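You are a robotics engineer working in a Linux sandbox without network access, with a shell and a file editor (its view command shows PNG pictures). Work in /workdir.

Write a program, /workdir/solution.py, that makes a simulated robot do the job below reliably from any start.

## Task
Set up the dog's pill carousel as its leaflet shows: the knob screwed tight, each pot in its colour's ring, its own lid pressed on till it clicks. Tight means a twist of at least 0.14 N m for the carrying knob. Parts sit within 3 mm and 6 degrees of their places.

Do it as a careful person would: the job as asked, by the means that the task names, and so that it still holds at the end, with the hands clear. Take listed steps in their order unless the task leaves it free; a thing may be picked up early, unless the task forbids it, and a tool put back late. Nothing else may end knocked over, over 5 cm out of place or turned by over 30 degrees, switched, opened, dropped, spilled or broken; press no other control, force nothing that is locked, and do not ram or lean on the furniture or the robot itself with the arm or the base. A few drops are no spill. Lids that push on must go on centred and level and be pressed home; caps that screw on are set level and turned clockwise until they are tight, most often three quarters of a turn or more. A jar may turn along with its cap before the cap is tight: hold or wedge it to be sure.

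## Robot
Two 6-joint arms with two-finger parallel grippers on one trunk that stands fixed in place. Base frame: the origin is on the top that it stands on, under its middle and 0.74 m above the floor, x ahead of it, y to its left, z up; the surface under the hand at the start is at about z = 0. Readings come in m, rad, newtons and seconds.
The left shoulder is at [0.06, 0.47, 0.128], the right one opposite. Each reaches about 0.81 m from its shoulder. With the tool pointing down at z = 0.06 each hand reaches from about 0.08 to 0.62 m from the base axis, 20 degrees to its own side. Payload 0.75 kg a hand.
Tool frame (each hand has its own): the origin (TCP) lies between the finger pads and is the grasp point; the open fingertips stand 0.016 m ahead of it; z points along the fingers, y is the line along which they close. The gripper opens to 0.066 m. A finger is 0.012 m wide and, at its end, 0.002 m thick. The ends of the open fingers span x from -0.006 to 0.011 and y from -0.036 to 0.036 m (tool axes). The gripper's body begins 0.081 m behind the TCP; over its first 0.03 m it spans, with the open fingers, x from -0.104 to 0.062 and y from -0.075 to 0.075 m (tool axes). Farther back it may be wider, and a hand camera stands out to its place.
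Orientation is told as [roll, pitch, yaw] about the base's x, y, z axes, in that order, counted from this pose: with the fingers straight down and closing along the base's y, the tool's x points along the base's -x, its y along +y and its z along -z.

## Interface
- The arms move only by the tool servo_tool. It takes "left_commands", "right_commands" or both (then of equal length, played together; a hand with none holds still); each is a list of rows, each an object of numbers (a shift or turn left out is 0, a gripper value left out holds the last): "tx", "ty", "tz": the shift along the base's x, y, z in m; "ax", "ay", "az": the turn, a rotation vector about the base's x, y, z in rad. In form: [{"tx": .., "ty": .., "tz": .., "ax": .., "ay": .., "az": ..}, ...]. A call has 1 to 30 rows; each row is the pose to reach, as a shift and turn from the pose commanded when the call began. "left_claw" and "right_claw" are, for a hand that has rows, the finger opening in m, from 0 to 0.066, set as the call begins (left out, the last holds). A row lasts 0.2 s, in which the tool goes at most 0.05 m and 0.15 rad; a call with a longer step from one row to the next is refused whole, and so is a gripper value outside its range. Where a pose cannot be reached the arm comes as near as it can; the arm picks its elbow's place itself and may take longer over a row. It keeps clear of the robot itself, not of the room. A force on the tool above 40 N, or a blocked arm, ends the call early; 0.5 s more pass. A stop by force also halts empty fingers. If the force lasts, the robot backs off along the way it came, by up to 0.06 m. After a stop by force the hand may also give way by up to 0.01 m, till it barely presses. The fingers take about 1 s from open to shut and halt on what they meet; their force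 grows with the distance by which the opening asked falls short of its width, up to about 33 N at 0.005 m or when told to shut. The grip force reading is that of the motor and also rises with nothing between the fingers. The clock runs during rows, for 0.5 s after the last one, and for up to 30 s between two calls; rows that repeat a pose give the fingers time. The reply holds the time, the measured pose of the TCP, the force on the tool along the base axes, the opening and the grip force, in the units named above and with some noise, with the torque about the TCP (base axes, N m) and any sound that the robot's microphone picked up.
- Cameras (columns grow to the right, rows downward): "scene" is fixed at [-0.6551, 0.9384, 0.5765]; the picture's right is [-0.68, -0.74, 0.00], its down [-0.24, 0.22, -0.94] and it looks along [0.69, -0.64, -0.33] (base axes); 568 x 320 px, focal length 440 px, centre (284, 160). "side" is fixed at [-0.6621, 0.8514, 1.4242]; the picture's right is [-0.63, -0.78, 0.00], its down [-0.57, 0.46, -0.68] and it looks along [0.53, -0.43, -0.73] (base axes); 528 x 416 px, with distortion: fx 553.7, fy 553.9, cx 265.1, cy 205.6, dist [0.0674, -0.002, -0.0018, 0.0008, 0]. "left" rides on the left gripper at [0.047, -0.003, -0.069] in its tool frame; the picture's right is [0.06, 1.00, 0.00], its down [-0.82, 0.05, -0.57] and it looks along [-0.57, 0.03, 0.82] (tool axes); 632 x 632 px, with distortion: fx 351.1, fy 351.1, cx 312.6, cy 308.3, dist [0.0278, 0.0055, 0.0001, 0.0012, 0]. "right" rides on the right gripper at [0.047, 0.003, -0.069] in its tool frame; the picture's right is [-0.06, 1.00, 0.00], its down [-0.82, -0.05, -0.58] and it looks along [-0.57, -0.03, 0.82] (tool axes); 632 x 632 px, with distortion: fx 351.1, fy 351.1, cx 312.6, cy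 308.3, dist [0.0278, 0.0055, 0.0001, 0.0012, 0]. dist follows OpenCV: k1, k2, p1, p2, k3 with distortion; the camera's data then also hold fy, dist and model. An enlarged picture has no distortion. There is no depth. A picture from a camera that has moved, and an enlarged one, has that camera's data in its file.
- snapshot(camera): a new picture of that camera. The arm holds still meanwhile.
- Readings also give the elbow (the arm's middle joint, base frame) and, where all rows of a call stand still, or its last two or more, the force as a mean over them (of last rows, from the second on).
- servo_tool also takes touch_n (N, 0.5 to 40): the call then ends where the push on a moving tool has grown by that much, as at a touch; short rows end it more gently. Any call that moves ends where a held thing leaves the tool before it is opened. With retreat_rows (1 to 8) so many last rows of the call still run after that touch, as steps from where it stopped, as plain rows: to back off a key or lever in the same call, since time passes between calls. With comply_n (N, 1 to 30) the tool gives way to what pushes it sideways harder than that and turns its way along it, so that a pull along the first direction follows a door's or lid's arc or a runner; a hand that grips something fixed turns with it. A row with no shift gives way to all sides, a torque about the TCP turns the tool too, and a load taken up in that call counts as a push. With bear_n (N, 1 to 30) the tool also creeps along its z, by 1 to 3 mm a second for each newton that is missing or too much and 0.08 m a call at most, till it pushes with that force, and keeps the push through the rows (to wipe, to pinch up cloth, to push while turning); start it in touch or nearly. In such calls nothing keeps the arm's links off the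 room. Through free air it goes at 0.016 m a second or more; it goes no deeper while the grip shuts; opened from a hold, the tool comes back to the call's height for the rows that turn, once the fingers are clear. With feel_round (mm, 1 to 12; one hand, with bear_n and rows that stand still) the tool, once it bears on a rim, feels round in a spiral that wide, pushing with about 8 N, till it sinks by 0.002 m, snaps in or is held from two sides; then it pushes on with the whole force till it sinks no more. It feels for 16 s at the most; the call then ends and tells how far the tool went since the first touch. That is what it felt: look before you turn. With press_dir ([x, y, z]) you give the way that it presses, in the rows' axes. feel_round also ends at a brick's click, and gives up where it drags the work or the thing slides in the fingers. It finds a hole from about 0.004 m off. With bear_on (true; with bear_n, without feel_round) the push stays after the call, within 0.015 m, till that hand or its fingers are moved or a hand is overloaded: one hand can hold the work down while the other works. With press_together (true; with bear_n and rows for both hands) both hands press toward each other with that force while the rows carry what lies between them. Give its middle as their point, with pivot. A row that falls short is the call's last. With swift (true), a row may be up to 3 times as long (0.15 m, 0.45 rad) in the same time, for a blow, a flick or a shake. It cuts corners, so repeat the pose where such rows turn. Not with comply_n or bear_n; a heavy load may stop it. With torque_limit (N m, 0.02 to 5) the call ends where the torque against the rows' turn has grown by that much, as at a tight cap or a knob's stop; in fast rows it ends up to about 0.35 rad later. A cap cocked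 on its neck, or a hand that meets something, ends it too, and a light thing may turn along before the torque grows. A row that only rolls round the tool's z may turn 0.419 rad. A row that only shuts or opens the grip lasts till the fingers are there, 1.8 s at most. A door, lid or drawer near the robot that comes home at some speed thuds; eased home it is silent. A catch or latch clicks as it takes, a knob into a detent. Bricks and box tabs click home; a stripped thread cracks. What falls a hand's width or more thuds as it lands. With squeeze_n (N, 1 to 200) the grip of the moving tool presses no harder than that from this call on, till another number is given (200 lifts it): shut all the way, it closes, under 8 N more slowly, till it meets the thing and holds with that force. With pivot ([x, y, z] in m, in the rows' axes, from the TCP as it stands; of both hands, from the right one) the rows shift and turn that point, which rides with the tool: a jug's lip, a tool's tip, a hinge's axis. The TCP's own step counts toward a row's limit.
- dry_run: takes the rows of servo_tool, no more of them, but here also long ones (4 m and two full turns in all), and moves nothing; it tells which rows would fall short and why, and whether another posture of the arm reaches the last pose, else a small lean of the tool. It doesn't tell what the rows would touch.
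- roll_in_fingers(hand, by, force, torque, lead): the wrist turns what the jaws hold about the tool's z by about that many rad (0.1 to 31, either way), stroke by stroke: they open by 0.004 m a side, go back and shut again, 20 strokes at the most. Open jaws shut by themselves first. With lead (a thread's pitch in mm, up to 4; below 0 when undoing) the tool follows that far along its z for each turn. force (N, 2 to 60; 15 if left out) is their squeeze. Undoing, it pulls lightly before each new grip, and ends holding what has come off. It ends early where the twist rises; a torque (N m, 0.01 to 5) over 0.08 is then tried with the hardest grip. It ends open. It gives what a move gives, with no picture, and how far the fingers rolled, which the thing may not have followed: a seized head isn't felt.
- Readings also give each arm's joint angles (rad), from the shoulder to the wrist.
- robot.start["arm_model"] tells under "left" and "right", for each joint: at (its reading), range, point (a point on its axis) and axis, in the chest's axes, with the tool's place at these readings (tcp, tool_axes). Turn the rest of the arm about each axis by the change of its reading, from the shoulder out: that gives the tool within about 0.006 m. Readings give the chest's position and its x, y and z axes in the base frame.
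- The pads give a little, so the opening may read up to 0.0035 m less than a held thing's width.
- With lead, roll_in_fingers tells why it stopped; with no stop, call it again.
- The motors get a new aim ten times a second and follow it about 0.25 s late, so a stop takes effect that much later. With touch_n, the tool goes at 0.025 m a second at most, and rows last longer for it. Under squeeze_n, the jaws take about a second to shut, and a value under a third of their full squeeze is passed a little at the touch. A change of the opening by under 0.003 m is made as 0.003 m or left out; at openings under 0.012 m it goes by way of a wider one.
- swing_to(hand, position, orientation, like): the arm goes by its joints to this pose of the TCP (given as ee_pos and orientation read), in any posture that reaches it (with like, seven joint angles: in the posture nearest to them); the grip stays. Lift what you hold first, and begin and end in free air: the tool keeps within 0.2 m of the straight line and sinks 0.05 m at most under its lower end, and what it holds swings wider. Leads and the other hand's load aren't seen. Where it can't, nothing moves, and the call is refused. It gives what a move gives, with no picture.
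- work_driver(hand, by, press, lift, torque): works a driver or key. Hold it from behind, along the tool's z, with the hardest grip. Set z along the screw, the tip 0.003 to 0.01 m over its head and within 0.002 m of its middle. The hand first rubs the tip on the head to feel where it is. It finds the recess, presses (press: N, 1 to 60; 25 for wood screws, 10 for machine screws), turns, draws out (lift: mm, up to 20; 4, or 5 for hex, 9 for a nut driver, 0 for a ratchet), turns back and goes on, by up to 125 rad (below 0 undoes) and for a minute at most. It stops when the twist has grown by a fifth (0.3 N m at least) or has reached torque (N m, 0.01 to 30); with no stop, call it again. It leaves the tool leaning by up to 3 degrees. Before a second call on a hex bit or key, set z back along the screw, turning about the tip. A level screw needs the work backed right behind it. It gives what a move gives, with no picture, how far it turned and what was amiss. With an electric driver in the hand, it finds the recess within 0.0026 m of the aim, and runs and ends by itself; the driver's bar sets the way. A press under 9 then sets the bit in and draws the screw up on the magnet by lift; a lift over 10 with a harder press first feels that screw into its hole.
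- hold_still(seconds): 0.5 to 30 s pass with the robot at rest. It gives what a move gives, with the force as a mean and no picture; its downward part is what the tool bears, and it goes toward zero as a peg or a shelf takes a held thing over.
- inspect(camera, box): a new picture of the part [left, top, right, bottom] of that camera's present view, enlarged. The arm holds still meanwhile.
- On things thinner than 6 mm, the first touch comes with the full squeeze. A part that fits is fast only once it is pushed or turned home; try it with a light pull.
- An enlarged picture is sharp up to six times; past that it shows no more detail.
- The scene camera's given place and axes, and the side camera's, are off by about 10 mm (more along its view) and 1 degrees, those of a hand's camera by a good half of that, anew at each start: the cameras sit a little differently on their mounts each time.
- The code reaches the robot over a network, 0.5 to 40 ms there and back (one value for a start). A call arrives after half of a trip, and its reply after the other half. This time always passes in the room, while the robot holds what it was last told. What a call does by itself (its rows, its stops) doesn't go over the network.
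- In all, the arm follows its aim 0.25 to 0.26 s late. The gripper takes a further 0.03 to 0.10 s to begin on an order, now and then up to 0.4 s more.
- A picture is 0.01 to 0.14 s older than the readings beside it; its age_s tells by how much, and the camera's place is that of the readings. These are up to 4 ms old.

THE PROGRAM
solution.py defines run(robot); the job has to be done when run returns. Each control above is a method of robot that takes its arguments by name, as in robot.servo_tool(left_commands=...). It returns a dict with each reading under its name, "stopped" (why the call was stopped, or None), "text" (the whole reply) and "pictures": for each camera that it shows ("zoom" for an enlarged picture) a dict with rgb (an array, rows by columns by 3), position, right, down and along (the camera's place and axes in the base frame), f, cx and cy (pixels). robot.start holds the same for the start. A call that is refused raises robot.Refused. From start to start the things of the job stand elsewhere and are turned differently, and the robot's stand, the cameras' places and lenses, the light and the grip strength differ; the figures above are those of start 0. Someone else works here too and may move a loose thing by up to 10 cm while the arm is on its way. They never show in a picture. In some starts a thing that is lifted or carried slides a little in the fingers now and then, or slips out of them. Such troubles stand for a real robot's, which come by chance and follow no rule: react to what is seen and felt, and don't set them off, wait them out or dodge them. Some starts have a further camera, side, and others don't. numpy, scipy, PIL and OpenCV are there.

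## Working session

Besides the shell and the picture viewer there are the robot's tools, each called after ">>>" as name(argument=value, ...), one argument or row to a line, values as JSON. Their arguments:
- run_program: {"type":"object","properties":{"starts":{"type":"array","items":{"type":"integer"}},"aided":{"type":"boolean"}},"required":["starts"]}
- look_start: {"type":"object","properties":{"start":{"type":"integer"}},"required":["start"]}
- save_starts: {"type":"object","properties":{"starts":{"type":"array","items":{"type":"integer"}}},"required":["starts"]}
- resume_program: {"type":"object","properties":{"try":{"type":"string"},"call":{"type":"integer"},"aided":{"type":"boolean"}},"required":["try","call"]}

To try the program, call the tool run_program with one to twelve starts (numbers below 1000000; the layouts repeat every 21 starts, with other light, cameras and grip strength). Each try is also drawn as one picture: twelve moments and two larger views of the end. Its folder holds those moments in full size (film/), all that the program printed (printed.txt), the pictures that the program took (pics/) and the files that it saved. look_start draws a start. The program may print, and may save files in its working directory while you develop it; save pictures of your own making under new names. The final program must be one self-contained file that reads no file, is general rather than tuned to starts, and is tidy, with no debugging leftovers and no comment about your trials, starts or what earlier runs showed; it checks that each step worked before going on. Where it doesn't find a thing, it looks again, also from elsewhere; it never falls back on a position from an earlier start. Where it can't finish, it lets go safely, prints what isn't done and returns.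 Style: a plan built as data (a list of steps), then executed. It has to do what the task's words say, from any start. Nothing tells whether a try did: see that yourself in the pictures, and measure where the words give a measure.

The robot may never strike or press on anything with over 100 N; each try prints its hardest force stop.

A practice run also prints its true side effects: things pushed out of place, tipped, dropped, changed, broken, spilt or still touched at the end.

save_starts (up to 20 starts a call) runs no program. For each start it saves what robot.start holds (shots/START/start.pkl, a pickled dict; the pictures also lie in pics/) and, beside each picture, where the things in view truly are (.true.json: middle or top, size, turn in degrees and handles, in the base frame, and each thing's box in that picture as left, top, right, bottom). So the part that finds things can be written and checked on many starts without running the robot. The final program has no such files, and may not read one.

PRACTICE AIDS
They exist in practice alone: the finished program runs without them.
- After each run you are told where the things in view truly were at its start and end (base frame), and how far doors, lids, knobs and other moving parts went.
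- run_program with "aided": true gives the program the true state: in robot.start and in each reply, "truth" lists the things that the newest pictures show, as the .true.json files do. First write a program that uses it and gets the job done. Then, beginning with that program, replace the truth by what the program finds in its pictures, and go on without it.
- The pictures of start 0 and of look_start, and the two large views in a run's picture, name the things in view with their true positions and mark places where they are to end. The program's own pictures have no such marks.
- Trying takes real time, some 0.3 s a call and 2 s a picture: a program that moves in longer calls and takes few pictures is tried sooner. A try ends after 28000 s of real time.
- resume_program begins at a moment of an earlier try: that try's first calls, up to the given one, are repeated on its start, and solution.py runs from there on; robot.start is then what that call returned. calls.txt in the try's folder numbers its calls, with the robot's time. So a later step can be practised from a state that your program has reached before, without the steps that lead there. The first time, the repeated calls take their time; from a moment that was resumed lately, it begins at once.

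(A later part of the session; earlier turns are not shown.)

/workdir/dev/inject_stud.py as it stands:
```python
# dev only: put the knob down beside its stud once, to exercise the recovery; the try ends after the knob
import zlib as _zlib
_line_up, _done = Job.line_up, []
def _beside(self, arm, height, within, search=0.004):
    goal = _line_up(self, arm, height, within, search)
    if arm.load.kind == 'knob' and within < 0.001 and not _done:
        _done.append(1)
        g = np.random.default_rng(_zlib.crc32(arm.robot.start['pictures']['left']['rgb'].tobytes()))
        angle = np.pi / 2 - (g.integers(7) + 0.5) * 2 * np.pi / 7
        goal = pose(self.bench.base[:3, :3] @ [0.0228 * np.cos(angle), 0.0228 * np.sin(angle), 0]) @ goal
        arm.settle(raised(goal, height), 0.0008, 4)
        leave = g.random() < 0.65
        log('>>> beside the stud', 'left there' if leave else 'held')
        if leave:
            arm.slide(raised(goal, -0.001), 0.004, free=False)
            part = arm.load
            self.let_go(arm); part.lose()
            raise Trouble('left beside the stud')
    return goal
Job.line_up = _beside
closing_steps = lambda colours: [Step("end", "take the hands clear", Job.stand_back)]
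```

```bash
cd /workdir; cut -c1-260 runs/049_start156/out.txt | head -120
```

```text
STEP calibrate the arms 0
  anchor False None [-0.5  0.8 -3.  -0.2 -1.3 -0.6]
  anchor False None [-0.6  0.  -0.4 -0.   0.3 -0.6]
  #4calib left 0.75 0.1 [0.3501 0.0103] [-0.95  0.73  0.67 -0.03  1.83 -0.94]
  #7calib left 0.86 0.21 [0.3472 0.014 ] [-1.23  0.19  1.88  0.89  0.51  1.94]
  #11calib left 0.8 0.32 [0.3475 0.013 ] [-0.71  0.2   1.87 -0.93  0.6  -1.77]
  #14calib left 0.72 0.51 [0.3483 0.0128] [-1.02  0.85  0.31  0.06  1.79  2.83]
  #16calib left 0.78 0.5 [0.3483 0.0127] [-0.45  0.29  1.54 -0.62  1.21  1.52]
  #18calib left 0.79 0.59 [0.3484 0.0128] [-1.55  0.23  1.62  0.6   1.14 -1.42]
  #21calib left 0.75 0.67 [0.3484 0.0128] [-1.56  0.53  1.17  0.81  1.47  1.47]
  #23calib left 0.81 1.33 [0.3485 0.0129] [-0.99 -0.14  2.01 -0.05  0.68  0.1 ]
  #26calib left 0.86 1.28 [0.3484 0.013 ] [-0.9   0.47  1.26 -0.21  1.07 -2.58]
  #28  #30  #32  #34calib right 0.8 0.32 [ 0.3801 -0.005 ] [ 0.95  0.29  1.08 -0.1   1.85  0.01]
  #37calib right 0.78 0.34 [0.3803 0.0024] [0.9  0.2  1.88 0.37 0.29 2.67]
  #41calib right 0.79 0.33 [0.3249 0.0168] [ 1.13  0.43  1.77 -1.01  0.36 -1.84]
  #44calib right 0.82 0.89 [0.3268 0.0156] [1.08 1.13 0.26 0.   1.75 2.82]
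  #47calib right 0.81 0.88 [0.3304 0.0134] [ 1.05  1.1   0.3   0.    1.73 -2.77]
  #49calib right 0.73 0.9 [0.3269 0.015 ] [ 0.72  0.02  1.88  0.5   0.83 -0.97]
  #51calib right 0.84 2.56 [0.3306 0.013 ] [ 1.46  0.44  1.54 -0.64  0.99  1.44]
  #53calib right 0.79 1.42 [0.3305 0.0129] [0.67 0.74 1.25 0.86 1.18 1.36]
  #56calib right 0.82 1.13 [0.3265 0.015 ] [ 1.52  0.69  1.15 -0.82  1.34 -1.41]
agree [-0.02436043 -0.02201881] 10.385789510794844
STEP survey the table 56
  #59  #61  #63  #65  #67  #69  #72  #74  #76  #78  #80  #82[0.3371 0.0091 0.    ] [('the red pot', [0.098, 0.214, 0.017]), ('the orange pot', [0.246, -0.178, 0.017]), ('the yellow pot', [0.098, 0.288, 0.017]), ('the green pot', [0.469, 0.19, 0.017]), ('the bl
STEP have the base within reach 82
STEP screw the knob tight 82
  ideal left 0.0
the knob relay right 0.1 lean 1.0 at [ 0.463 -0.319  0.016] to [0.148 0.087 0.072] q [[0.01, 0.65, 1.59, 0.7, 1.1, 1.07], [1.11, 1.09, 0.79, 1.0, 1.49, -1.89]] t 197.2
  #86  refit 0.69 227 [-0.7 -0.1  0.8 -2.6  0.2 -0. ]
  askew? 0.73 [-0.9 -0.1  0.7 -3.2  6.7 -0. ]
    settle [ 0.5 -1.1  0.2] 1.2
  #89  refit 0.67 252 [-0.4  0.5 -0.4 -0.4  1.6 -0. ]
  askew? 0.66 [-0.5  0.5 -0.3 -0.  12.   0. ]
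    settle [ 0.1 -1.7 -0. ] 1.7
    settle [-0.2 -0.2 -0.2] 0.3
  at grip [-0.3 -0.2  0.1  2.9  1.2 -4.1] 0.062
  #93  refit 0.56 197 [ -0.1   0.4  -0.5 -10.9   1.4   0. ]
  askew? 0.54 [-0.1  0.4 -0.5 -9.9 11.3 -0. ]
  #95  held 0.73 0.81 197 [ -0.4   0.2  -0.2  -2.  -23.8  -0. ] 0.0296
  #99  held 0.69 0.77 197 [ -0.6   0.1  -0.2   1.3 -31.3  -0. ] 0.0296
    settle [ 1.3  0.1 -0.5] 1.3
  down [ -0.   -0.3  -0.7   7.  -15.7   3.1] [3.3, 2.8, 6.8]
  before [148.3  86.8  73.7]
  let go [148.4  86.8  73.8] [ 0.   0.1 -0.  -0.  -0.  -0. ] 0.062
  lifted [ 0.4 -0.6  0.1  8.3 -2.3 -2.1]
  ideal left 0.0
the knob direct left 0.0 lean 0.0 at [0.141 0.09  0.039] to [0.337 0.009 0.097] q [[-1.36, 0.4, 1.63, 0.0, 1.11, 0.04], [-1.03, 0.9, 0.75, 0.0, 1.5, -0.03]] t 219.6
  #109  refit 0.07 127 [ 8.2 -0.6  0.1  0.   0.4 -0. ]
  askew? 0.06 [  1.2  -0.4   1.3 -12.6  97.8  -0. ]
  now [0.085 0.095 0.039] [-0.  0.  1.] 0.65
TROUBLE screw the knob tight the knob has moved 271.5 
STEP screw the knob tight 109
  anchor False None [-1.2  3.9 -4.6  4.2 -2.4  0.2]
  anchor False None [ 0.1 -1.   2.9  0.   1.8  3.3]
  #115  found base [0.283 0.018 0.   ] 0.8
  ideal right 0.0
the knob direct left 0.0 lean 0.0 at [0.085 0.095 0.039] to [0.283 0.018 0.097] q [[-1.5, 0.36, 1.68, 0.0, 1.1, 0.07], [-1.11, 0.75, 1.0, 0.0, 1.39, 0.04]] t 282.6
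  #118  refit 0.74 122 [-0.2  0.1 -0.3  0.8  0.4 -0. ]
    settle [-0.3  0.1  1.1] 0.6
  #121  refit 0.65 177 [-0.4  0.1 -0.8  1.6  1.2 -0. ]
  askew? 0.54 [  4.8  -4.2  -1.9 -50.2 -68.8  -0. ]
    settle [-0.3 -0.7  0.8] 0.8
  at grip [-0.7 -0.3 -0.8  1.6  0.3 -0.1] 0.062
  #124  refit 0.72 119 [-0.1 -0.1  0.3  1.   1.2  0. ]
  #126  held 0.8 0.79 119 [ 0.  -0.1  0.1 -3.   4.2  0. ] 0.029
  #128  held 0.73 0.75 119 [ 0.2 -0.1 -0.3  2.8 -5.1  0. ] 0.029
  base 0.84 659 [-0.2  0.2 -0.3 -0.9 -0.4 -0.1]
    settle [-0.5 -1.1 -1.3] 1.4
  over [-0.5 -1.1 22.7]
  #130  held 0.51 0.58 118 [ 0.8 -1.4 -1.4 -0.4 -6.8  0. ] 0.029
  base 0.86 708 [ 0.2 -0.4  0.1 -0.6 -0.3  0.5]
    settle [ 0.7 -1.3  1.6] 1.8
    settle [-0.7  0.5  0.7] 0.9
    settle [ 0.3 -0.4  0.1] 0.5
  over [ 0.3 -0.4 15.1]
  enter [0.1 0.4 7.6] [1.4, -3.5, 3.0]
  rest [0.2 0.4 7.5] [1.6, -0.7, 8.0]
  turn 2.71 [-2.2, 3.1, 3.2] [0.01, 0.03, 0.07] lift 6.8
  before [281.8  19.7 103.2]
  let go [281.8  19.7 103.3] [ 0.  -0.   0.4  0.1  2.  -0.1] 0.062
  lifted [-0.9 -0.1  1.7  1.5 -6.   2.3]
  #143  base 0.86 801 [-0.2  1.1 -0.1  2.6 -0.5  0.2]
  knob 0.34 141 lift 6.8 [ 0.1  0.2  5.7 -0.2 -0.4  0. ]
  #145  base 0.84 815 [-0.2 -0.1  0.   0.1  0.5  0.5]
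  knob 0.47 179 lift 5.7 [-0.   0.2  6.6  0.3 -1.1 -0. ]
    settle [ 0.9 -0.5  0.8] 1.2
    settle [ 0.1  0.  -0.2] 0.2
  turn 1.49 [0.1, 1.5, 3.4] [-0.13, -0.19, 0.03] lift 5.8
  turn 2.71 [-0.2, 0.4, 3.1] [-0.16, -0.03, 0.08] lift 5.5
  #155  base 0.83 807 [ 0.1  0.   0.2  0.2 -0.9  0. ]
  knob 0.55 185 lift 5.5 [-0.   0.4  5.4 -1.5 -0.5 -0. ]
    settle [-0.1 -0.4 -0.5] 0.5
  turn 1.49 [-3.0, 3.9, -0.4] [-0.48, -0.26, 0.07] lift 4.6
  turn 2.71 [-3.0, 1.9, 3.3] [0.13, -0.26, 0.06] lift 4.4
  #164  base 0.77 809 [-0.8  1.  -0.1  0.2 -0.2 -9.6]
  knob 0.55 186 lift 4.4 [-0.1  0.3  4.4 -0.8 -1.5 -0. ]
    settle [-0.1 -0.1 -0.1] 0.2
  turn 1.49 [-0.6, -0.5, 4.6] [0.02, -0.03, 0.09] lift 3.6
  turn 2.71 [-2.3, 2.5, 1.8] [-0.13, -0.01, 0.05] lift 3.4
  #173  base 0.79 824 [-0.1 -0.1 -0.  -0.1  0.4 -0.8]
  knob 0.48 182 lift 3.4 [-0.   0.1  3.5  0.1 -0.6  0. ]
    settle [-0.2  1.  -1.5] 1.3
    settle [ 0.5  0.6 -0.2] 0.8
  turn 1.49 [-0.7, 1.6, 2.7] [-0.36, -0.31, 0.06] lift 2.6
  turn 2.71 [-0.6, 1.3, 2.7] [-0.25, -0.01, 0.1] lift 2.4
  #183  base 0.79 807 [-0.   0.1  0.1 -0.1 -0.4  0.3]
  knob 0.52 188 lift 2.4 [-0.   0.2  2.3 -1.3 -0.7  0. ]
    settle [ 0.4 -0.9 -0. ] 1.1
    settle [ 0.4 -0.4 -0.3] 0.7
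  turn 1.49 [0.9, -2.4, 3.6] [0.35, 0.29, 0.08] lift 1.4
  turn 2.72 [0.7, -2.4, 4.7] [0.06, 0.03, 0.07] lift 1.2
  #193  base 0.82 825 [ 0.  -0.1  0.1  0.1  0.2 -0.6]
  knob 0.5 188 lift 1.2 [-0.   0.1  1.3 -0.7 -1.2  0. ]
    settle [0.7 0.2 0.6] 0.8
  turn -0.91 [0.4, -2.1, 2.8] [-0.1, -0.04, 0.06] lift 0.9
  turn 0.89 [-1.1, -0.2, 0.5] [-0.23, -0.18, 0.06] lift 0.6
  turn 2.69 [0.7, -1.8, 6.0] [0.0, -0.01, 0.13] lift 0.2
  turn 2.71 [-0.9, -0.5, 2.4] [-0.11, -0.07, 0.07] lift 0.2
  #204  base 0.79 818 [-0.3  0.  -0.  -0.6  0.1  0.3]
  knob 0.52 190 lift 0.2 [-0.   0.1  0.3 -0.  -0.7  0. ]
```

```bash
cd /workdir; grep -n -E "robot's body|would meet" runs/049_start156/out.txt | head -5; n=$(grep -n -E "would meet" runs/049_start156/out.txt | head -1 | cut -d: -f1); sed -n "$((n-40)),$((n+30))p" runs/049_start156/out.txt | cut -c1-330
```

```text
711:  !! right 1537.4 None row 4 (row 4: the arm would meet the robot's body; short by 0.012 m and 0.017 rad) [1.48 0.63 1.42 0.09 1.12 0.07]
712:TROUBLE press the red lid on the right arm was stopped: row 4 (row 4: the arm would meet the robot's body; short by 0.012 m and 0.017 rad) 1537.4 
733:  !! right 1584.7 None row 4 (row 4: the arm would meet the robot's body; short by 0.008 m and 0.0 rad) [ 1.49  0.82  1.09  0.1   1.26 -0.28]
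734:TROUBLE press the red lid on the right arm was stopped: row 4 (row 4: the arm would meet the robot's body; short by 0.008 m and 0.0 rad) 1584.7 
739:  !! right 1604.5 None row 3 (row 3: the arm would meet the robot's body; short by 0.005 m and 0.017 rad) [ 1.47  0.76  1.08  0.1   1.33 -1.65]
  at grip [ 0.7 -0.3 -0.5 -0.5 -0.8  3.8] 0.066
  #771  refit 0.94 126 [0.  0.1 0.  0.9 0.2 0. ]
  #773  held 0.81 0.94 126 [ 0.2  0.  -0.8  0.9 -9.3  0. ] 0.0412
  #775  held 0.86 0.87 126 [ 0.   0.1 -0.3  0.6  9.6 -0. ] 0.0412
    settle [-0.3  1.1  0.1] 1.1
  down [ 0.2 -0.  -0.6 -0.9  3.7 -1.2] [-0.1, -0.1, 12.1]
  before [ 200.8 -147.9   18.5]
  let go [ 201.  -147.2   18.8] [ 0.1 -0.1 -0.  -0.  -2.  -0.2] 0.066
  lifted [-0.1 -0.9 -0.1  4.  -0.   2.6]
  ideal left 0.53
the red lid direct left 1.79 lean 0.4 at [ 0.2   -0.149  0.006] to [0.289 0.082 0.066] q [[-1.34, 1.05, 0.78, -0.02, 0.92, 0.06], [-0.95, 0.43, 1.69, -0.33, 0.71, 0.78]] t 1456.1
  #783  refit 0.0 144 [ 0.  0.  0. -0. -0. -0.]
  askew? 0.0 [ 0.  0.  0. -0. -0. -0.]
  now [ 0.149 -0.141  0.007] [0. 0. 1.] 0.79
TROUBLE press the red lid on the red lid has moved 1484.8 
STEP press the red lid on 783
  anchor False None [-0.6  0.6 -0.7  0.  -6.9 -0.6]
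  anchor False None [-3.3 -2.6 -2.2  4.1  0.9  1. ]
  #788  found base [ 0.281  0.02  -0.   ] 0.61
  ideal left 0.53
the red lid relay right 0.03 lean 0.0 at [ 0.149 -0.141  0.006] to [ 0.171 -0.088  0.019] q [[1.31, 0.38, 1.9, -0.0, 0.87, -1.31], [1.29, 0.53, 1.66, 0.0, 0.95, 0.07]] t 1488.2
  #791  refit 0.0 134 [ 0.  0.  0.  0. -0. -0.]
  askew? 0.0 [ 0.  0.  0.  0. -0. -0.]
  now [ 0.2   -0.147  0.007] [0. 0. 1.] 0.99
TROUBLE press the red lid on the red lid has moved 1501.6 
STEP press the red lid on 791
  anchor False None [ 0.9 -1.   3.1 -0.1 -0.1  0.9]
  anchor False None [-0.7  0.9  0.5  0.3  3.9 -2.9]
  #797  found base [ 0.282  0.02  -0.   ] 0.64
  ideal left 0.53
the red lid relay right 0.0 lean 0.0 at [ 0.2   -0.147  0.006] to [ 0.11  -0.028  0.019] q [[1.16, 0.41, 1.85, -0.0, 0.88, 0.28], [1.46, 0.66, 1.45, 0.0, 1.04, 0.06]] t 1511.7
  #800  refit 0.82 135 [-0.5 -0.4  0.4  0.5  0.1 -0. ]
    settle [-0.  -1.2 -0.3] 1.2
  #803  refit 0.89 178 [-0.1  0.2 -0.3  1.6  0.5  0. ]
    settle [-0.  -0.6 -0.5] 0.7
  at grip [ 0.5 -0.4  0.5 -0.4  1.1  1.9] 0.066
  #806  refit 0.98 126 [ 0.  -0.2  0.3  1.4 -0.   0. ]
  #808  held 0.87 0.94 126 [ 0.1 -0.1 -0.6 -8.8 -6.5  0. ] 0.0406
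  #810  held 0.87 0.89 125 [-0.   0.   0.   2.9 -1.1 -0. ] 0.0406
    settle [4.8 1.1 5.4] 5.6
  !! right 1537.4 None row 4 (row 4: the arm would meet the robot's body; short by 0.012 m and 0.017 rad) [1.48 0.63 1.42 0.09 1.12 0.07]
TROUBLE press the red lid on the right arm was stopped: row 4 (row 4: the arm would meet the robot's body; short by 0.012 m and 0.017 rad) 1537.4 
STEP press the red lid on 812
  anchor False None [ 4.4 -2.6  7.3  1.   1.4 -1.6]
  anchor False None [-0.2 -0.  -0.3  0.8 -1.4 -4.7]
  #818  found base [0.282 0.019 0.   ] 0.66
  before [ 413.6 -115.6   16.9]
  anchor False None [-0.   0.3 -1.  -0.   0.6  0.1]
  let go [ 413.9 -115.1   17. ] [-0.7 -2.2 -0.1  3.  -5.   3.5] 0.066
  lifted [-0.2  0.1  2.   2.6 -1.5 -2.1]
  ideal left 0.53
the red lid relay right 0.0 lean 0.0 at [ 0.413 -0.117  0.006] to [0.11  0.032 0.019] q [[0.79, 0.83, 1.14, 0.0, 1.17, 0.08], [1.47, 0.84, 1.12, 0.0, 1.18, -0.27]] t 1561.6
  #827  refit 0.9 134 [ 0.5  0.2 -0.9 -0.1  0.1 -0. ]
    settle [-0.7  0.1 -0. ] 0.7
  #830  refit 0.89 181 [ 0.1  0.2  0.5  0.7 -0.2  0. ]
    settle [ 0.7 -0.   2.3] 1.3
    settle [ 0.8 -1.1  0.3] 1.4
    settle [ 0.4 -0.8  0.6] 1.0
  at grip [ 0.2 -0.9 -0.6 -1.1  7.4  4.2] 0.066
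  #835  refit 0.98 130 [-0.4 -0.5  0.1  0.3 -0.1 -0. ]
  #837  held 0.92 0.92 130 [-0.   0.   0.1  3.7 -6.2 -0. ] 0.0415
  #839  held 0.87 0.88 129 [ 0.1  0.  -0.4 -4.4 -5.6  0. ] 0.0415
  !! right 1584.7 None row 4 (row 4: the arm would meet the robot's body; short by 0.008 m and 0.0 rad) [ 1.49  0.82  1.09  0.1   1.26 -0.28]
TROUBLE press the red lid on the right arm was stopped: row 4 (row 4: the arm would meet the robot's body; short by 0.008 m and 0.0 rad) 1584.7 
STEP press the red lid on 840
  anchor False None [ 2.1 -3.2  5.2  3.   2.1 -1. ]
  anchor False None [0.3 0.2 0.1 1.5 1.9 2. ]
  #846  found base [ 0.282  0.02  -0.   ] 0.66
  !! right 1604.5 None row 3 (row 3: the arm would meet the robot's body; short by 0.005 m and 0.017 rad) [ 1.47  0.76  1.08  0.1   1.33 -1.65]
TROUBLE press the red lid on the right arm was stopped: row 3 (row 3: the arm would meet the robot's body; short by 0.005 m and 0.017 rad) 1604.5 
STEP press the red lid on 848
```

```bash
cd /workdir; grep -l "would meet" runs/*/out.txt runs/*/printed.txt 2>/dev/null | head -40; cat dev/mm.sh; ls dev; cat dev/ed.py
```

```text
runs/025_start24/out.txt
runs/026_start24/out.txt
runs/049_start156/out.txt
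runs/041_start160/printed.txt
runs/049_start156/printed.txt
#!/bin/bash
# mm.sh rate seed starts...
r=$1; s=$2; shift 2
printf '%s\n' "$@" | xargs -P2 -I{} sh -c "OMP_NUM_THREADS=1 timeout 900 python mock.py {} $r $s > mo/m{}_$s.txt 2>&1"
for n in "$@"; do echo "== $n"; grep -E "TROUBLE|RESULT|Error|>>>|Not done" mo/m${n}_$s.txt | cut -c1-170 | head -${H:-30}; done
__pycache__
a.txt
b.txt
basetrack.py
bench0.py
bench1.py
bench2.py
build.py
c115.py
c137.py
c138.py
c138b.py
c138c.py
c138d.py
c138e.py
cache_a1fb8993.pkl
cases.pkl
coll.py
colstat.py
core.py
crop.py
crops.pkl
crops.py
crops2.py
dry1.py
dry2.py
dry3.py
dry4.py
dry5.py
dry6.py
dry7.py
dry8.py
e1.py
e2.py
e30.py
e31.py
e32.py
e33.py
ed.py
ends.pkl
ends.py
ends2.py
ends3.py
ends4.py
ends5.py
ends6.pkl
ends6.py
ends7.py
fitbase0.py
fl.py
flip.py
fp.py
fr.py
fr2.py
hooks.py
hues.py
inject.py
inject_snap.py
inject_stud.py
ins.py
ins2.py
k115.py
k3.py
k4.py
keys.py
kin0.py
knob_state.pkl
lay2.py
lay3.py
layouts.png
layouts.py
leads.py
lib0.py
lidz.py
m24.txt
m39.txt
m_left.png
m_right.png
m_scene.png
m_side.png
mm.sh
mo
mock.py
model0.py
mont.py
o.png
ov.py
p2_old.py
parts0.py
pinkh.py
pinks.py
plansim.py
plot.py
poses0.pkl
poses0.py
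pp.py
pr.py
ps1.txt
ps2.txt
rebuild.py
recall.py
recall_after.txt
recall_before.txt
rolled.py
show.py
solution_034.py
solution_037_final.py
solution_039_final.py
solution_041_final.py
stiff0.py
stiff1.py
t.png
t.py
t1.png
t1.py
t2.png
t2.py
t3.py
t4.py
testcal.py
top.txt
vis0.py
zoomp.py
def sub(f,a,b,n=1):
    import glob
    f=glob.glob(f'/workdir/src/{f}*.py')[0]
    s=open(f).read(); assert s.count(a)>=1,(f,a); assert n==0 or s.count(a)==n,(f,a,s.count(a)); open(f,'w').write(s.replace(a,b))
def between(f,a,b,new):
    """replace from the start of a up to (not including) b"""
    import glob
    f=glob.glob(f'/workdir/src/{f}*.py')[0]
    s=open(f).read(); assert s.count(a)==1,(f,a,s.count(a)); i=s.index(a); j=len(s) if b is None else s.index(b,i+1); open(f,'w').write(s[:i]+new+s[j:])
```

```bash
cd /workdir; n=$(grep -n -E "would meet" runs/049_start156/out.txt | head -1 | cut -d: -f1); sed -n "$((n+28)),$((n+62))p" runs/049_start156/out.txt | cut -c1-260; echo ----; cat runs/041_start160/printed.txt | cut -c1-220; echo ---; grep -B6 -A3 "would meet" runs/026_start24/out.txt | cut -c1-260 | head -40
```

```text
  !! right 1604.5 None row 3 (row 3: the arm would meet the robot's body; short by 0.005 m and 0.017 rad) [ 1.47  0.76  1.08  0.1   1.33 -1.65]
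TROUBLE press the red lid on the right arm was stopped: row 3 (row 3: the arm would meet the robot's body; short by 0.005 m and 0.017 rad) 1604.5 
STEP press the red lid on 848
  anchor False None [-0.2  1.  -4.3  1.1 -1.5  1.1]
  anchor False None [-3.5  1.8  0.   1.9 -0.9 -9.2]
  #855  found base [ 0.282  0.02  -0.   ] 0.69
  !! right 1624.5 None row 3 (row 3: the arm would meet the robot's body; short by 0.008 m and 0.017 rad) [ 1.47  0.75  1.08  0.09  1.33 -1.64]
TROUBLE press the red lid on the right arm was stopped: row 3 (row 3: the arm would meet the robot's body; short by 0.008 m and 0.017 rad) 1624.5 
STEP press the orange lid on 857
  anchor False None [ 1.3  0.4 -4.9 -1.   2.7  1.2]
  anchor False None [-0.   2.7 -0.9 -0.2  2.9  1.8]
  #864  found base [ 0.282  0.019 -0.   ] 0.68
  !! right 1644.3 None row 3 (row 3: the arm would meet the robot's body; short by 0.007 m and 0.017 rad) [ 1.47  0.75  1.07  0.1   1.35 -1.64]
TROUBLE press the orange lid on the right arm was stopped: row 3 (row 3: the arm would meet the robot's body; short by 0.007 m and 0.017 rad) 1644.3 
STEP press the orange lid on 866
  anchor False None [-2.5 -4.7  5.5  1.8 -3.4 -3. ]
  anchor False None [ 0.2  1.5 -0.2 -2.   0.2  4.5]
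  #873  found base [0.282 0.02  0.   ] 0.66
  !! right 1664.0 None row 3 (row 3: the arm would meet the robot's body; short by 0.008 m and 0.017 rad) [ 1.48  0.76  1.06  0.09  1.34 -1.63]
TROUBLE press the orange lid on the right arm was stopped: row 3 (row 3: the arm would meet the robot's body; short by 0.008 m and 0.017 rad) 1664.0 
STEP press the orange lid on 875
  anchor False None [-1.4 -1.   2.2  0.1  0.9 -1.3]
  anchor False None [-0.5  3.7 -1.8  2.   0.2 -0.2]
  #882  found base [0.282 0.019 0.   ] 0.66
  !! right 1683.8 None row 3 (row 3: the arm would meet the robot's body; short by 0.006 m and 0.017 rad) [ 1.48  0.76  1.07  0.1   1.33 -1.64]
TROUBLE press the orange lid on the right arm was stopped: row 3 (row 3: the arm would meet the robot's body; short by 0.006 m and 0.017 rad) 1683.8 
STEP press the orange lid on 884
  anchor False None [-0.8  0.4  3.  -0.   8.4  0.8]
  anchor False None [-0.1  3.6 -3.6 -0.1  0.9 -0.1]
  #891  found base [ 0.281  0.02  -0.001] 0.68
  !! right 1703.9 None row 3 (row 3: the arm would meet the robot's body; short by 0.009 m and 0.017 rad) [ 1.47  0.76  1.08  0.1   1.33 -1.63]
TROUBLE press the orange lid on the right arm was stopped: row 3 (row 3: the arm would meet the robot's body; short by 0.009 m and 0.017 rad) 1703.9 
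STEP press the orange lid on 893
  anchor False None [ 1.6  2.4 -4.5 -0.3  2.2 -2.4]
  anchor False None [ 0.2  0.7 -1.1 -3.  -1.   3. ]
----
calibrate the arms: the left arm was stopped: row 23 (row 23: the arm would meet the robot's body; short by 0.004 m and 0.14 rad)
The pill carousel is set up.
---
{'stopped': None, 'text': "clock: 29.3\nleft_ee_pos: [0.3484, 0.05, 0.2137]\nleft_orientation: [0.019, 0.016, -0.007]\nleft_contact_force: [-0.8, 1.2, -0.3]\nleft_moment: [0.0, 0.01, -0.02]\nleft_grip_width: 0.066\nleft_gripper_force: 0.0\nleft_joint angles: [
```

```bash
cd /workdir; cat dev/mock.py; cat dev/build.py; cat dev/inject_snap.py
```

```text
"""mock.py START [fault rate] [seed]: run the plan on a crude kinematic stand-in, to shake out Python errors"""
import sys
from core import *
from lay2 import things
RGB=dict(red=(200,30,30),orange=(225,105,25),yellow=(220,190,40),green=(40,150,60),blue=(40,90,200),purple=(120,55,180),pink=(225,125,175),white=(222,222,218),grey=(100,102,106))
class Mock:
    class Refused(Exception): pass
    def __init__(s,n,rate=0,seed=0):
        s.start=pickle.load(open(f'/workdir/shots/{n}/start.pkl','rb')); T=things(n); s.rate=rate; s.rng=np.random.default_rng(seed)
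        s.k={a:Arm(s,a) for a in('left','right')}; s.B=B=Bench([a.shoulder for a in s.k.values()])
        B.base=pose(np.array(T[0]['centre'])*[1,1,0],about(2,np.radians(T[0]['yaw'])))
        for p,t in zip(B.parts.values(),T[1:]):
            c=np.array(t['centre']); p.pose=pose(c*[1,1,0]) if p.kind!='knob' else lying('knob',c,np.radians(t['yaw']))
        s.h={a:dict(cmd=k.read_pose(),at=k.read_pose(),w=OPEN,held=None,F=0.,M=0.) for a,k in s.k.items()}; s.clock=0; s.heard=None
    def reply(s,stopped=None):
        r=dict(stopped=stopped,clock=round(s.clock,1),text='')
        if s.heard: r['heard']=s.heard; s.heard=None
        for a,h in s.h.items():
            r[a+'_ee_pos']=h['at'][:3,3].round(4).tolist(); r[a+'_orientation']=Rotation.from_matrix(h['at'][:3,:3]@FINGERS_DOWN).as_euler('xyz').round(4).tolist()
            r[a+'_grip_width']=h['w']; r[a+'_contact_force']=[0,0,round(h['F'],1)]; r[a+'_moment']=[0,0,h['M']]; r[a+'_joint angles']=[0]*7
        return r
    def floor(s,p):
        B=s.B; seat=B.base@p.seat; off=norm((p.pose-seat)[:2,3])
        if tilt(p.pose)<.2 and off<.003: return seat[2,3]+dict(pot=0,lid=0 if p.clicked else .002,knob=p.lift if p.seated else .0073)[p.kind],True
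        if tilt(p.pose)<.2 and off<.03: return seat[2,3]+ENTRY[p.kind],False
        return resting(p.kind,p.pose)[2,3],False
    def go(s,a,T):
        h=s.h[a]; h['cmd']=T; p=h['held']; push=0; before=h['at']
        k=s.k[a]; q=k.inverse(T); lv=.306*np.sin(q[1])+.25*np.sin(q[1]+q[2]); q=q+[0,.044*lv,.011*np.sin(q[1]+q[2]),0,0,0]; fr=np.array([.004,.024*lv,.006,.001,.001,.003]); h['q']=q=np.clip(h.get('q',q),q-fr,q+fr); T=k.forward(q)
        J=(steps(T,k.forward(q+1e-5*np.eye(6)))/1e-5)[:,2] if k.reaches(T) else np.ones(6); give=J/JOINT_STIFFNESS; K=1/(J@give)
        if p:
            z,on=s.floor(p); inside=on and p.pose[2,3]<(s.B.base@p.seat)[2,3]+ENTRY[p.kind]-.001; was=p.pose
            p.pose=T@h['rel']
            if inside and p.pose[2,3]<(s.B.base@p.seat)[2,3]+ENTRY[p.kind]:
                p.pose=pose(np.r_[was[:2,3],p.pose[2,3]],swing(p.pose[:3,2],UP)@p.pose[:3,:3]); T=p.pose@inv(h['rel'])
            z,on=s.floor(p)
            if p.kind=='knob' and on and p.pose[2,3]<z+.001:
                d=-turn_vector(T[:3,:3]@before[:3,:3].T)[2]
                if not p.seated: p.lift=.0073
                p.seated=True
                if d>1e-4:
                    p.lift-=d*PITCH/6.283; h['M']=.08+max(0,-p.lift)/PITCH*6.283*3; z=BASE_TOP+p.lift
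            push=max(z-p.pose[2,3],0)
            if p.kind=='lid' and on and push*K>17 and not p.clicked: p.clicked=True; s.heard='snap'; push-=.002
        elif h['w']<.01:
            tip=placed(T,TIP[None])[0]
            for q in s.B.parts.values():
                if q.kind=='lid' and norm((tip-q.middle)[:2])<.02:
                    push=max(q.pose[2,3]+HEIGHT['lid']-tip[2],0)
                    if q.seated and not q.clicked and push*K>17: q.clicked=True; q.lift=0; s.heard='snap'; s.B.move_base(s.B.base); push-=.002
            for c in COLOURS:
                d=(tip-(s.B.base@ring_pose(c))[:3,3])*[1,1,0]
                if tip[2]<RING_TOP and .012<norm(d)<.03 and s.inring==c: s.B.move_base(pose(d-.012*unit(d))@s.B.base)
                elif tip[2]<RING_TOP and norm(d)<.012: s.inring=c
        h['at']=raised(T,push); h['F']=push*K
        if p: p.pose=h['at']@h['rel']
    inring=None
    def claw(s,a,w):
        h=s.h[a]; p=h['held']
        if p and w>h['w']+.002:
            z,on=s.floor(p); h['held']=None; h['M']=0; h['F']=0
            if on and p.pose[2,3]<z+.004:
                p.seated=True; p.lift=max(z-(s.B.base@p.seat)[2,3],0); s.B.move_base(s.B.base)
            else: p.seated=False; p.pose=resting(p.kind,p.pose)
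        if w<h['w'] and not h['held']:
            for p in s.B.parts.values():
                pad=placed(inv(p.pose)@h['at'],PAD[None])[0]
                if norm(pad[:2])<.012 and -.004<pad[2]<HEIGHT[p.kind]+.002:
                    span=HOLDS[('foot' if pad[2]<.016 else 'shaft') if p.kind=='knob' and pad[2]<.052 else p.kind][1]
                    if w<span<h['w']+.002:
                        h['held']=p; h['rel']=inv(h['at'])@p.pose; w=span-.0015
                        if p.kind!='knob': p.seated=False
                        break
        h['w']=w
    def fault(s,a,far):
        h=s.h[a]; p=h['held']; g=s.rng
        if not far or g.random()>s.rate: return
        if p and not p.seated:
            if g.random()<.5:
                h['rel']=pose([g.normal(0,.002),0,g.uniform(0,.003)])@h['rel']; log('\n>>> slide',p)
            else:
                m=p.middle+np.r_[g.normal(0,.01,2),0]
                for _ in range(200):
                    if min(distance_to(x,m*[1,1,0]+UP*.01) for x in s.B.solids([p]))>(.05 if p.kind=='knob' else .032): break
                    m=m+np.r_[g.normal(0,.02,2),0]
                how=g.choice(['up','side','over']) if p.kind!='knob' else 'side'
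                if how=='side' and p.kind=='lid' or how=='over' and p.kind=='lid': how='up'
                p.pose=resting(p.kind,centred(p.kind,m,np.eye(3) if how=='up' else FINGERS_DOWN)) if how!='side' else lying(p.kind,m,g.uniform(0,6.3))
                h['held']=None; h['w']=0.; s.heard='thud'; log('\n>>> drop',p,how,m.round(3))
        elif g.random()<.25:
            loose=[q for q in s.B.parts.values() if not q.seated and all(x['held'] is not q for x in s.h.values())]
            q=loose[g.integers(len(loose))] if loose and g.random()<.8 else None
            for _ in range(100):
                d=about(2,g.uniform(0,6.3))@[g.uniform(.03,.09),0,0]
                if q is None:
                    c=s.B.base[:3,3]+d
                    if all(distance_to(x,c+UP*.01)>.115 for x in s.B.loose()) and .25<c[0]<.46: s.B.move_base(pose(d)@s.B.base@pose(rotation=about(2,g.normal(0,.3)))); log('\n>>> base moved',d.round(3)); break
                elif min(distance_to(x,q.middle+d) for x in s.B.solids([q])+s.B.fixtures)>(.06 if q.kind=='knob' else .04) and .08<(q.middle+d)[0]<.52: q.pose=pose(d)@q.pose; log('\n>>> moved',q,d.round(3)); break
    def servo_tool(s,left_commands=None,right_commands=None,left_claw=None,right_claw=None,torque_limit=None,bear_n=None,**o):
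        a='left' if left_commands else 'right'; rows=left_commands or right_commands; h=s.h[a]; T0=h['cmd']
        R=np.array([[r[k] for k in ROW_KEYS] for r in rows]); assert 1<=len(R)<=30 and np.isfinite(R).all()
        Ts=pose(T0[:3,3]+R[:,:3],turn(R[:,3:])@T0[:3,:3]); d=untwist(inv(np.r_[T0[None],Ts[:-1]])@Ts)
        if norm(d[:,:3],axis=1).max()>.05 or (norm(d[:,3:],axis=1)>np.where(norm(d[:,3:5],axis=1)<.003,.419,.15)).any(): raise s.Refused(f'long row {d.round(3)}')
        w=left_claw if a=='left' else right_claw
        if w is not None: assert 0<=w<=.066; s.claw(a,w)
        M0=h['M']
        for i,T in enumerate(Ts):
            s.clock+=.2; s.go(a,T)
            if i==5: s.fault(a,norm(R[-1,:3])>.08)
            if torque_limit and h['M']-M0>torque_limit: return s.reply('the torque grew')
        if bear_n:
            for _ in range(80):
                if h['F']<bear_n: s.go(a,raised(h['cmd'],-.001))
            h['cmd']=h['at']
        s.clock+=.5
        return s.reply()
    def swing_to(s,hand,position,orientation,like):
        s.go(hand,pose(position,Rotation.from_euler('xyz',orientation).as_matrix()@FINGERS_DOWN)); return s.reply()
    def snapshot(s,camera):
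        p=dict(s.start['pictures'][camera]); C=s.h[camera]['at']@s.k[camera].mount
        p.update(position=C[:3,3],right=C[:3,0],down=C[:3,1],along=C[:3,2]); v=View.__new__(View); v.pose=C
        v.focal=np.array([p['f'],p['fy']]); v.centre=np.array([p['cx'],p['cy']]); v.distortion=np.array(p['dist'])
        im=np.full((1264,1264,3),(190,190,195),np.uint8); eye=C[:3,3]
        def fill(pts,c):
            l=v.local(pts); l=l[l[:,2]>.01]
            if len(l)>2: cv2.fillConvexPoly(im,cv2.convexHull(((v.distort(l)*2+.5)*8).round().astype(np.int32)),[int(x) for x in c],cv2.LINE_8,3)
        for x in np.arange(-.3,.65,.05):
            for y in np.arange(-1,1,.05): fill(np.array([[x+i,y+j,0] for i in(0,.051) for j in(0,.051)]),(175,125,80))
        B=s.B; fill(placed(B.base,rim_points(DISC,120)),RGB['white']); items=[]
        for c in COLOURS: items.append((B.base@ring_pose(c),0,'ring',c,None))
        for q in B.parts.values(): items.append((q.pose,dict(pot=1,lid=2,knob=1)[q.kind],q.kind,q.colour,q))
        held=[h['held'] for h in s.h.values()]
        for T,o,kind,c,q in sorted(items,key=lambda i:(i[1]>0,i[4] in held and i[4] is not None and i[0][2,3]>.07,-round(norm((i[0][:3,3]-eye)[:2]),2),i[1])):
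            col=np.array(RGB[c])
            if kind=='ring': fill(placed(T,rim_points(RING,60)),col*.8); fill(placed(T,rim_points([(RING_TOP,.0218)],60)),col); fill(placed(T,rim_points([(RING_TOP,.0185)],60)),col*.5); continue
            face=(eye-T[:3,3])@T[:3,2]>HEIGHT[kind]/2
            for pr in SHAPES[kind]:
                if kind=='pot' and q.seated: pr=[(.012,.018)]+pr[2:]
                fill(placed(T,rim_points(pr,60)),col*dict(pot=.92,lid=1.05,knob=1)[kind])
            if kind!='knob' and (kind=='pot')==face: fill(placed(T,rim_points([(HEIGHT[kind]*face,.015)],60)),col*.45)
        for side in(1,-1): fill(placed(s.h[camera]['at'],finger_points(s.h[camera]['w'],side,np.linspace(.016,-.081,12))),(12,12,12))
        p['rgb']=cv2.resize(im,(632,632),interpolation=cv2.INTER_AREA); s.last=p['rgb']
        return dict(s.reply(),pictures={camera:p})
if __name__=='__main__':
    a=sys.argv; M=Mock(int(a[1]),float(a[2]) if len(a)>2 else 0,int(a[3]) if len(a)>3 else 0); t0=time.time()
    import core; core.log=log=lambda *x: None if isinstance(x[0],str) and x[0]=='  pic' else print(*x,flush=True)
    core._run(M)
    print('RESULT',a[1:],[str(p) for p in M.B.parts.values() if not(p.seated and p.lift<.001)],round(M.clock),round(time.time()-t0))
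"""build.py [final]: concatenate src into solution.py; the dev build keeps the log lines"""
import glob,re,sys,ast
final='final' in sys.argv
text='\n\n\n'.join(open(f).read().strip('\n') for f in sorted(glob.glob('/workdir/src/p*.py')))+'\n'
if final:
    text=''.join(l for l in text.splitlines(True) if not re.search(r'(^|\W)log\(',l))
else:
    text+='\n\n'+open('/workdir/dev/hooks.py').read()
if 'inject' in sys.argv: text+='\n\n'+open('/workdir/dev/inject.py').read()
if 'stud' in sys.argv: text+='\n\n'+open('/workdir/dev/inject_stud.py').read()
if 'snap' in sys.argv: text+='\n\n'+open('/workdir/dev/inject_snap.py').read()
ast.parse(text)
open('/workdir/solution.py','w').write(text)
print(len(text.splitlines()),'lines; longest',max(map(len,text.splitlines())))
# dev only: false snaps and early clicks while a lid is put on
_release, _count = Job.release, [0]
def _early(self, arm):
    part = arm.load
    mode = None
    if part.kind == 'lid':
        mode = ('fake', 'half', 'click', 'half', 'fake', 'click', 'half')[_count[0] % 7]; _count[0] += 1
        for force in dict(half=(11, 13), click=(14, 20, 25, 29)).get(mode, ()):
            if 'snap' not in arm.heard: arm.press(force)
        log('>>>', mode, part, 'heard before release:', arm.heard.strip())
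    _release(self, arm)
    if mode == 'fake': arm.heard += ' snap'
    if mode: log('>>> heard after release:', arm.heard.strip())
Job.release = _early
```

```bash
cd /workdir; python dev/build.py final; head -50 dev/dry1.py; echo ....; head -40 dev/dry6.py; echo ....; cat dev/core.py; cat dev/hooks.py
```

```text
1904 lines; longest 120
from core import *
import re
out=pickle.load(open('/workdir/runs/025_start24/dry.pkl','rb'))
R=Job(Replay(24)); arm=R.arms[1]
from collections import Counter
print(Counter(re.sub(r'[\d.]+','',t)[:0]+('body' if "body" in t else 'ok' if 'every' in t else 'joint' if 'joint' in t else t) for q,t in out))
rows=[]
for q,t in out:
    if 'body' in t or 'every' in t:
        T=arm.forward(q); p=T[:3,3]-arm.shoulder*[1,1,0]
        pts=placed(T,BODY_POINTS)-arm.shoulder*[1,1,0]
        rows.append((np.hypot(*p[:2]),p[2],np.hypot(pts[:,0],pts[:,1]).min(),q,t))
rows.sort(key=lambda r:r[2])
for r in rows:
    if r[2]<.15 and ('body' in r[4] or r[2]<.12): print(np.round(r[:3],3),r[3].round(2),r[4][28:130])
....
from core import *
import re
from collections import Counter
out=[(0.066,q,t) for q,t in pickle.load(open('/workdir/runs/025_start24/dry.pkl','rb'))]+pickle.load(open('/workdir/runs/027_start24/dry.pkl','rb'))
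R=Job(Replay(24)); arm=R.arms[1]
print(Counter((o,'body' if "body" in t else 'ok' if 'every' in t else 'joint' if 'joint' in t else t) for o,q,t in out))
D=[(o,q,'body' in t,t) for o,q,t in out if 'body' in t or 'every' in t]
O=np.array([d[0] for d in D]);Q=np.array([d[1] for d in D]); bad=np.array([d[2] for d in D])
T=arm.forward(Q); T[:,:3,3]-=arm.shoulder*[1,1,0]
from scipy.optimize import minimize
def cl(x):
    out=[]
    for k,(px,py,z,r) in enumerate(x[3:].reshape(-1,4)):
        pts=np.zeros((len(T),2,3)); pts[...,0]=px; pts[...,2]=z; pts[...,1]=(py+(x[2]*(O-.066)/2 if k==1 else 0*O))[:,None]*[1,-1]
        p=placed(T,pts)
        out.append((np.sqrt((p[...,0]-x[0])**2+p[...,1]**2+np.maximum(p[...,2]-x[1],0)**2)-r).min(1))
    return np.min(out,0)
if __name__=='__main__':
  x0=np.array([0.012,0.04,.5,0.014,0.051,-0.068,0.13,0.,0.039,-0.001,0.123,-0.05,0.,-0.152,0.166])
  def loss(x):
    c=cl(x); return np.logaddexp(0,np.where(bad,c,-c)/0.0015).sum()+(((x-x0)/np.where(np.arange(len(x))==2,1,.04))**2).sum()
  best=min((minimize(loss,x0+np.random.default_rng(k).normal(0,.01,len(x0)),method='BFGS') for k in range(6)),key=lambda r:r.fun)
  c=cl(best.x); print(best.x.round(3),best.fun,((c<0)!=bad).sum(),'worst bad',np.sort(c[bad])[-16:].round(3),'worst ok',np.sort(c[~bad])[:16].round(3))
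  for i in np.argsort(-np.where(bad,c,-c))[:12]: print(O[i],Q[i].round(2),T[i,:3,3].round(3),c[i].round(3),D[i][3][28:110])
....
import glob,pickle,time,os
_log=[None]
def log(*a):
    if os.path.basename(os.getcwd()) in('dev','workdir'): print(*a); return
    if _log[0] is None: _log[0]=open('out.txt','w')
    print(*a,file=_log[0],flush=True)
for _f in sorted(glob.glob('/workdir/src/p*.py')): exec(compile(open(_f).read(),_f,'exec'))
_log0=log; exec(open('/workdir/dev/hooks.py').read())
if os.path.basename(os.getcwd()) in('dev','workdir'): log=_log0; _calls[0]=-1
np.set_printoptions(linewidth=200,suppress=True)
import json
def loadpic(f):
    p=json.load(open(f[:-4]+'.json')); p['rgb']=cv2.imread(f)[:,:,::-1].copy(); return p
class Replay:
    def __init__(s,n): s.start=pickle.load(open(f'/workdir/shots/{n}/start.pkl','rb')) if os.path.exists(f'/workdir/shots/{n}') else None
    def snapshot(s,camera): return {'pictures':{camera:s.pic}}
def overlay(v,solids,col=(0,255,255),im=None,k=1):
    if im is None: im=cv2.resize((v.image*255).astype(np.uint8),None,fx=k,fy=k,interpolation=cv2.INTER_CUBIC)
    for s in solids:
        p,_=v.outline(s)
        if len(p): cv2.polylines(im,[((v.pixels(p)*k+(k-1)/2)*16).round().astype(np.int32)],True,col,1,cv2.LINE_AA,4)
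    return im
def states(run):
    out=[]
    with open(f'/workdir/runs/{run}/states.pkl','rb') as f:
        while True:
            try: out.append(pickle.load(f))
            except Exception: return out
def startof(run): return int(run.split('start')[1].split('_')[0])
def job_at(run,s):
    R=Job(Replay(startof(run) if startof(run)<100 else startof(run)%21)); _restore(R,s)
    return R
def picfile(run,call):
    import pp
    return next(f for n,t,f in pp.pics(run)[1] if n==call)
def replay(run,call):
    """(job, arm, view) as they were at the picture of that call"""
    n,side,s=next(x for x in states(run) if x[0]==call and x[1] in('left','right'))
    R=job_at(run,s); arm=R.arms[side=='right']; arm.robot.pic=loadpic(picfile(run,call))
    return R,arm,arm.look()
def rep(arm,tag=''):
    r=arm.reply; s=arm.side
    log(' ',tag,'t',r['clock'],'p',(arm.pose[:3,3]*1000).round(1),'F',r[s+'_contact_force'],'M',r[s+'_moment'],'w',arm.width,r['stopped'],r.get('heard'))
def resumed(robot,run,call):
    """rebuild the controller at a resumed moment (a STEP line's call number)"""
    s=[x for x in states(run) if x[0]==call][-1][2]
    R=job_at(run,s); _calls[0]=0; _jobs[:]=[R]
    for a in R.arms: a.robot=_Counted(robot); a.reply=robot.start if a.side+'_ee_pos' in robot.start else a.reply
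    return R
import pickle as _pickle
_out, _jobs, _calls = [], [], [0]
def log(*a):
    if not _out: _out.append(open('out.txt','w')); np.set_printoptions(linewidth=200,suppress=True)
    if isinstance(a[0],str) and a[0]=='  pic': print(f'  #{a[1]}',end='',file=_out[0])
    else: print(*a,file=_out[0],flush=True)
def _state(job):
    B=job.bench; key={id(p):k for k,p in B.parts.items()}
    arms=[dict({k:getattr(a,k) for k in 'mount shoulder lengths errors calibrated opening in_hand span command bias band way adrift'.split()},load=key.get(id(a.load)),reply={k:v for k,v in a.reply.items() if k not in('pictures','text','truth','arm_model')}) for a in job.arms]
    return dict(arms=arms,base=B.base,backdrop=B.backdrop,bare=B.bare,parts={k:dict(vars(p)) for k,p in B.parts.items()},shaken=job.shaken)
def _restore(job,s):
    B=job.bench; B.base,B.backdrop,B.bare,job.shaken=s['base'],s['backdrop'],s['bare'],s['shaken']
    for k,d in s['parts'].items(): vars(B.parts[k]).update(d)
    for a,d in zip(job.arms,s['arms']): vars(a).update(d); a.load=B.parts.get(d['load'])
def _dump(job,tag):
    if job is not None: _jobs[:]=[job]
    if _jobs and _calls[0]>=0:
        with open('states.pkl','ab') as f: _pickle.dump((_calls[0],tag,_state(_jobs[0])),f)
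    return _calls[0]
class _Counted:
    def __init__(s,robot): s._r=robot; s.start=robot.start; s.Refused=robot.Refused
    def __getattr__(s,k):
        def call(**kw):
            _calls[0]+=1
            return getattr(s._r,k)(**kw)
        return call
_run=run
def run(robot): _run(_Counted(robot))
```

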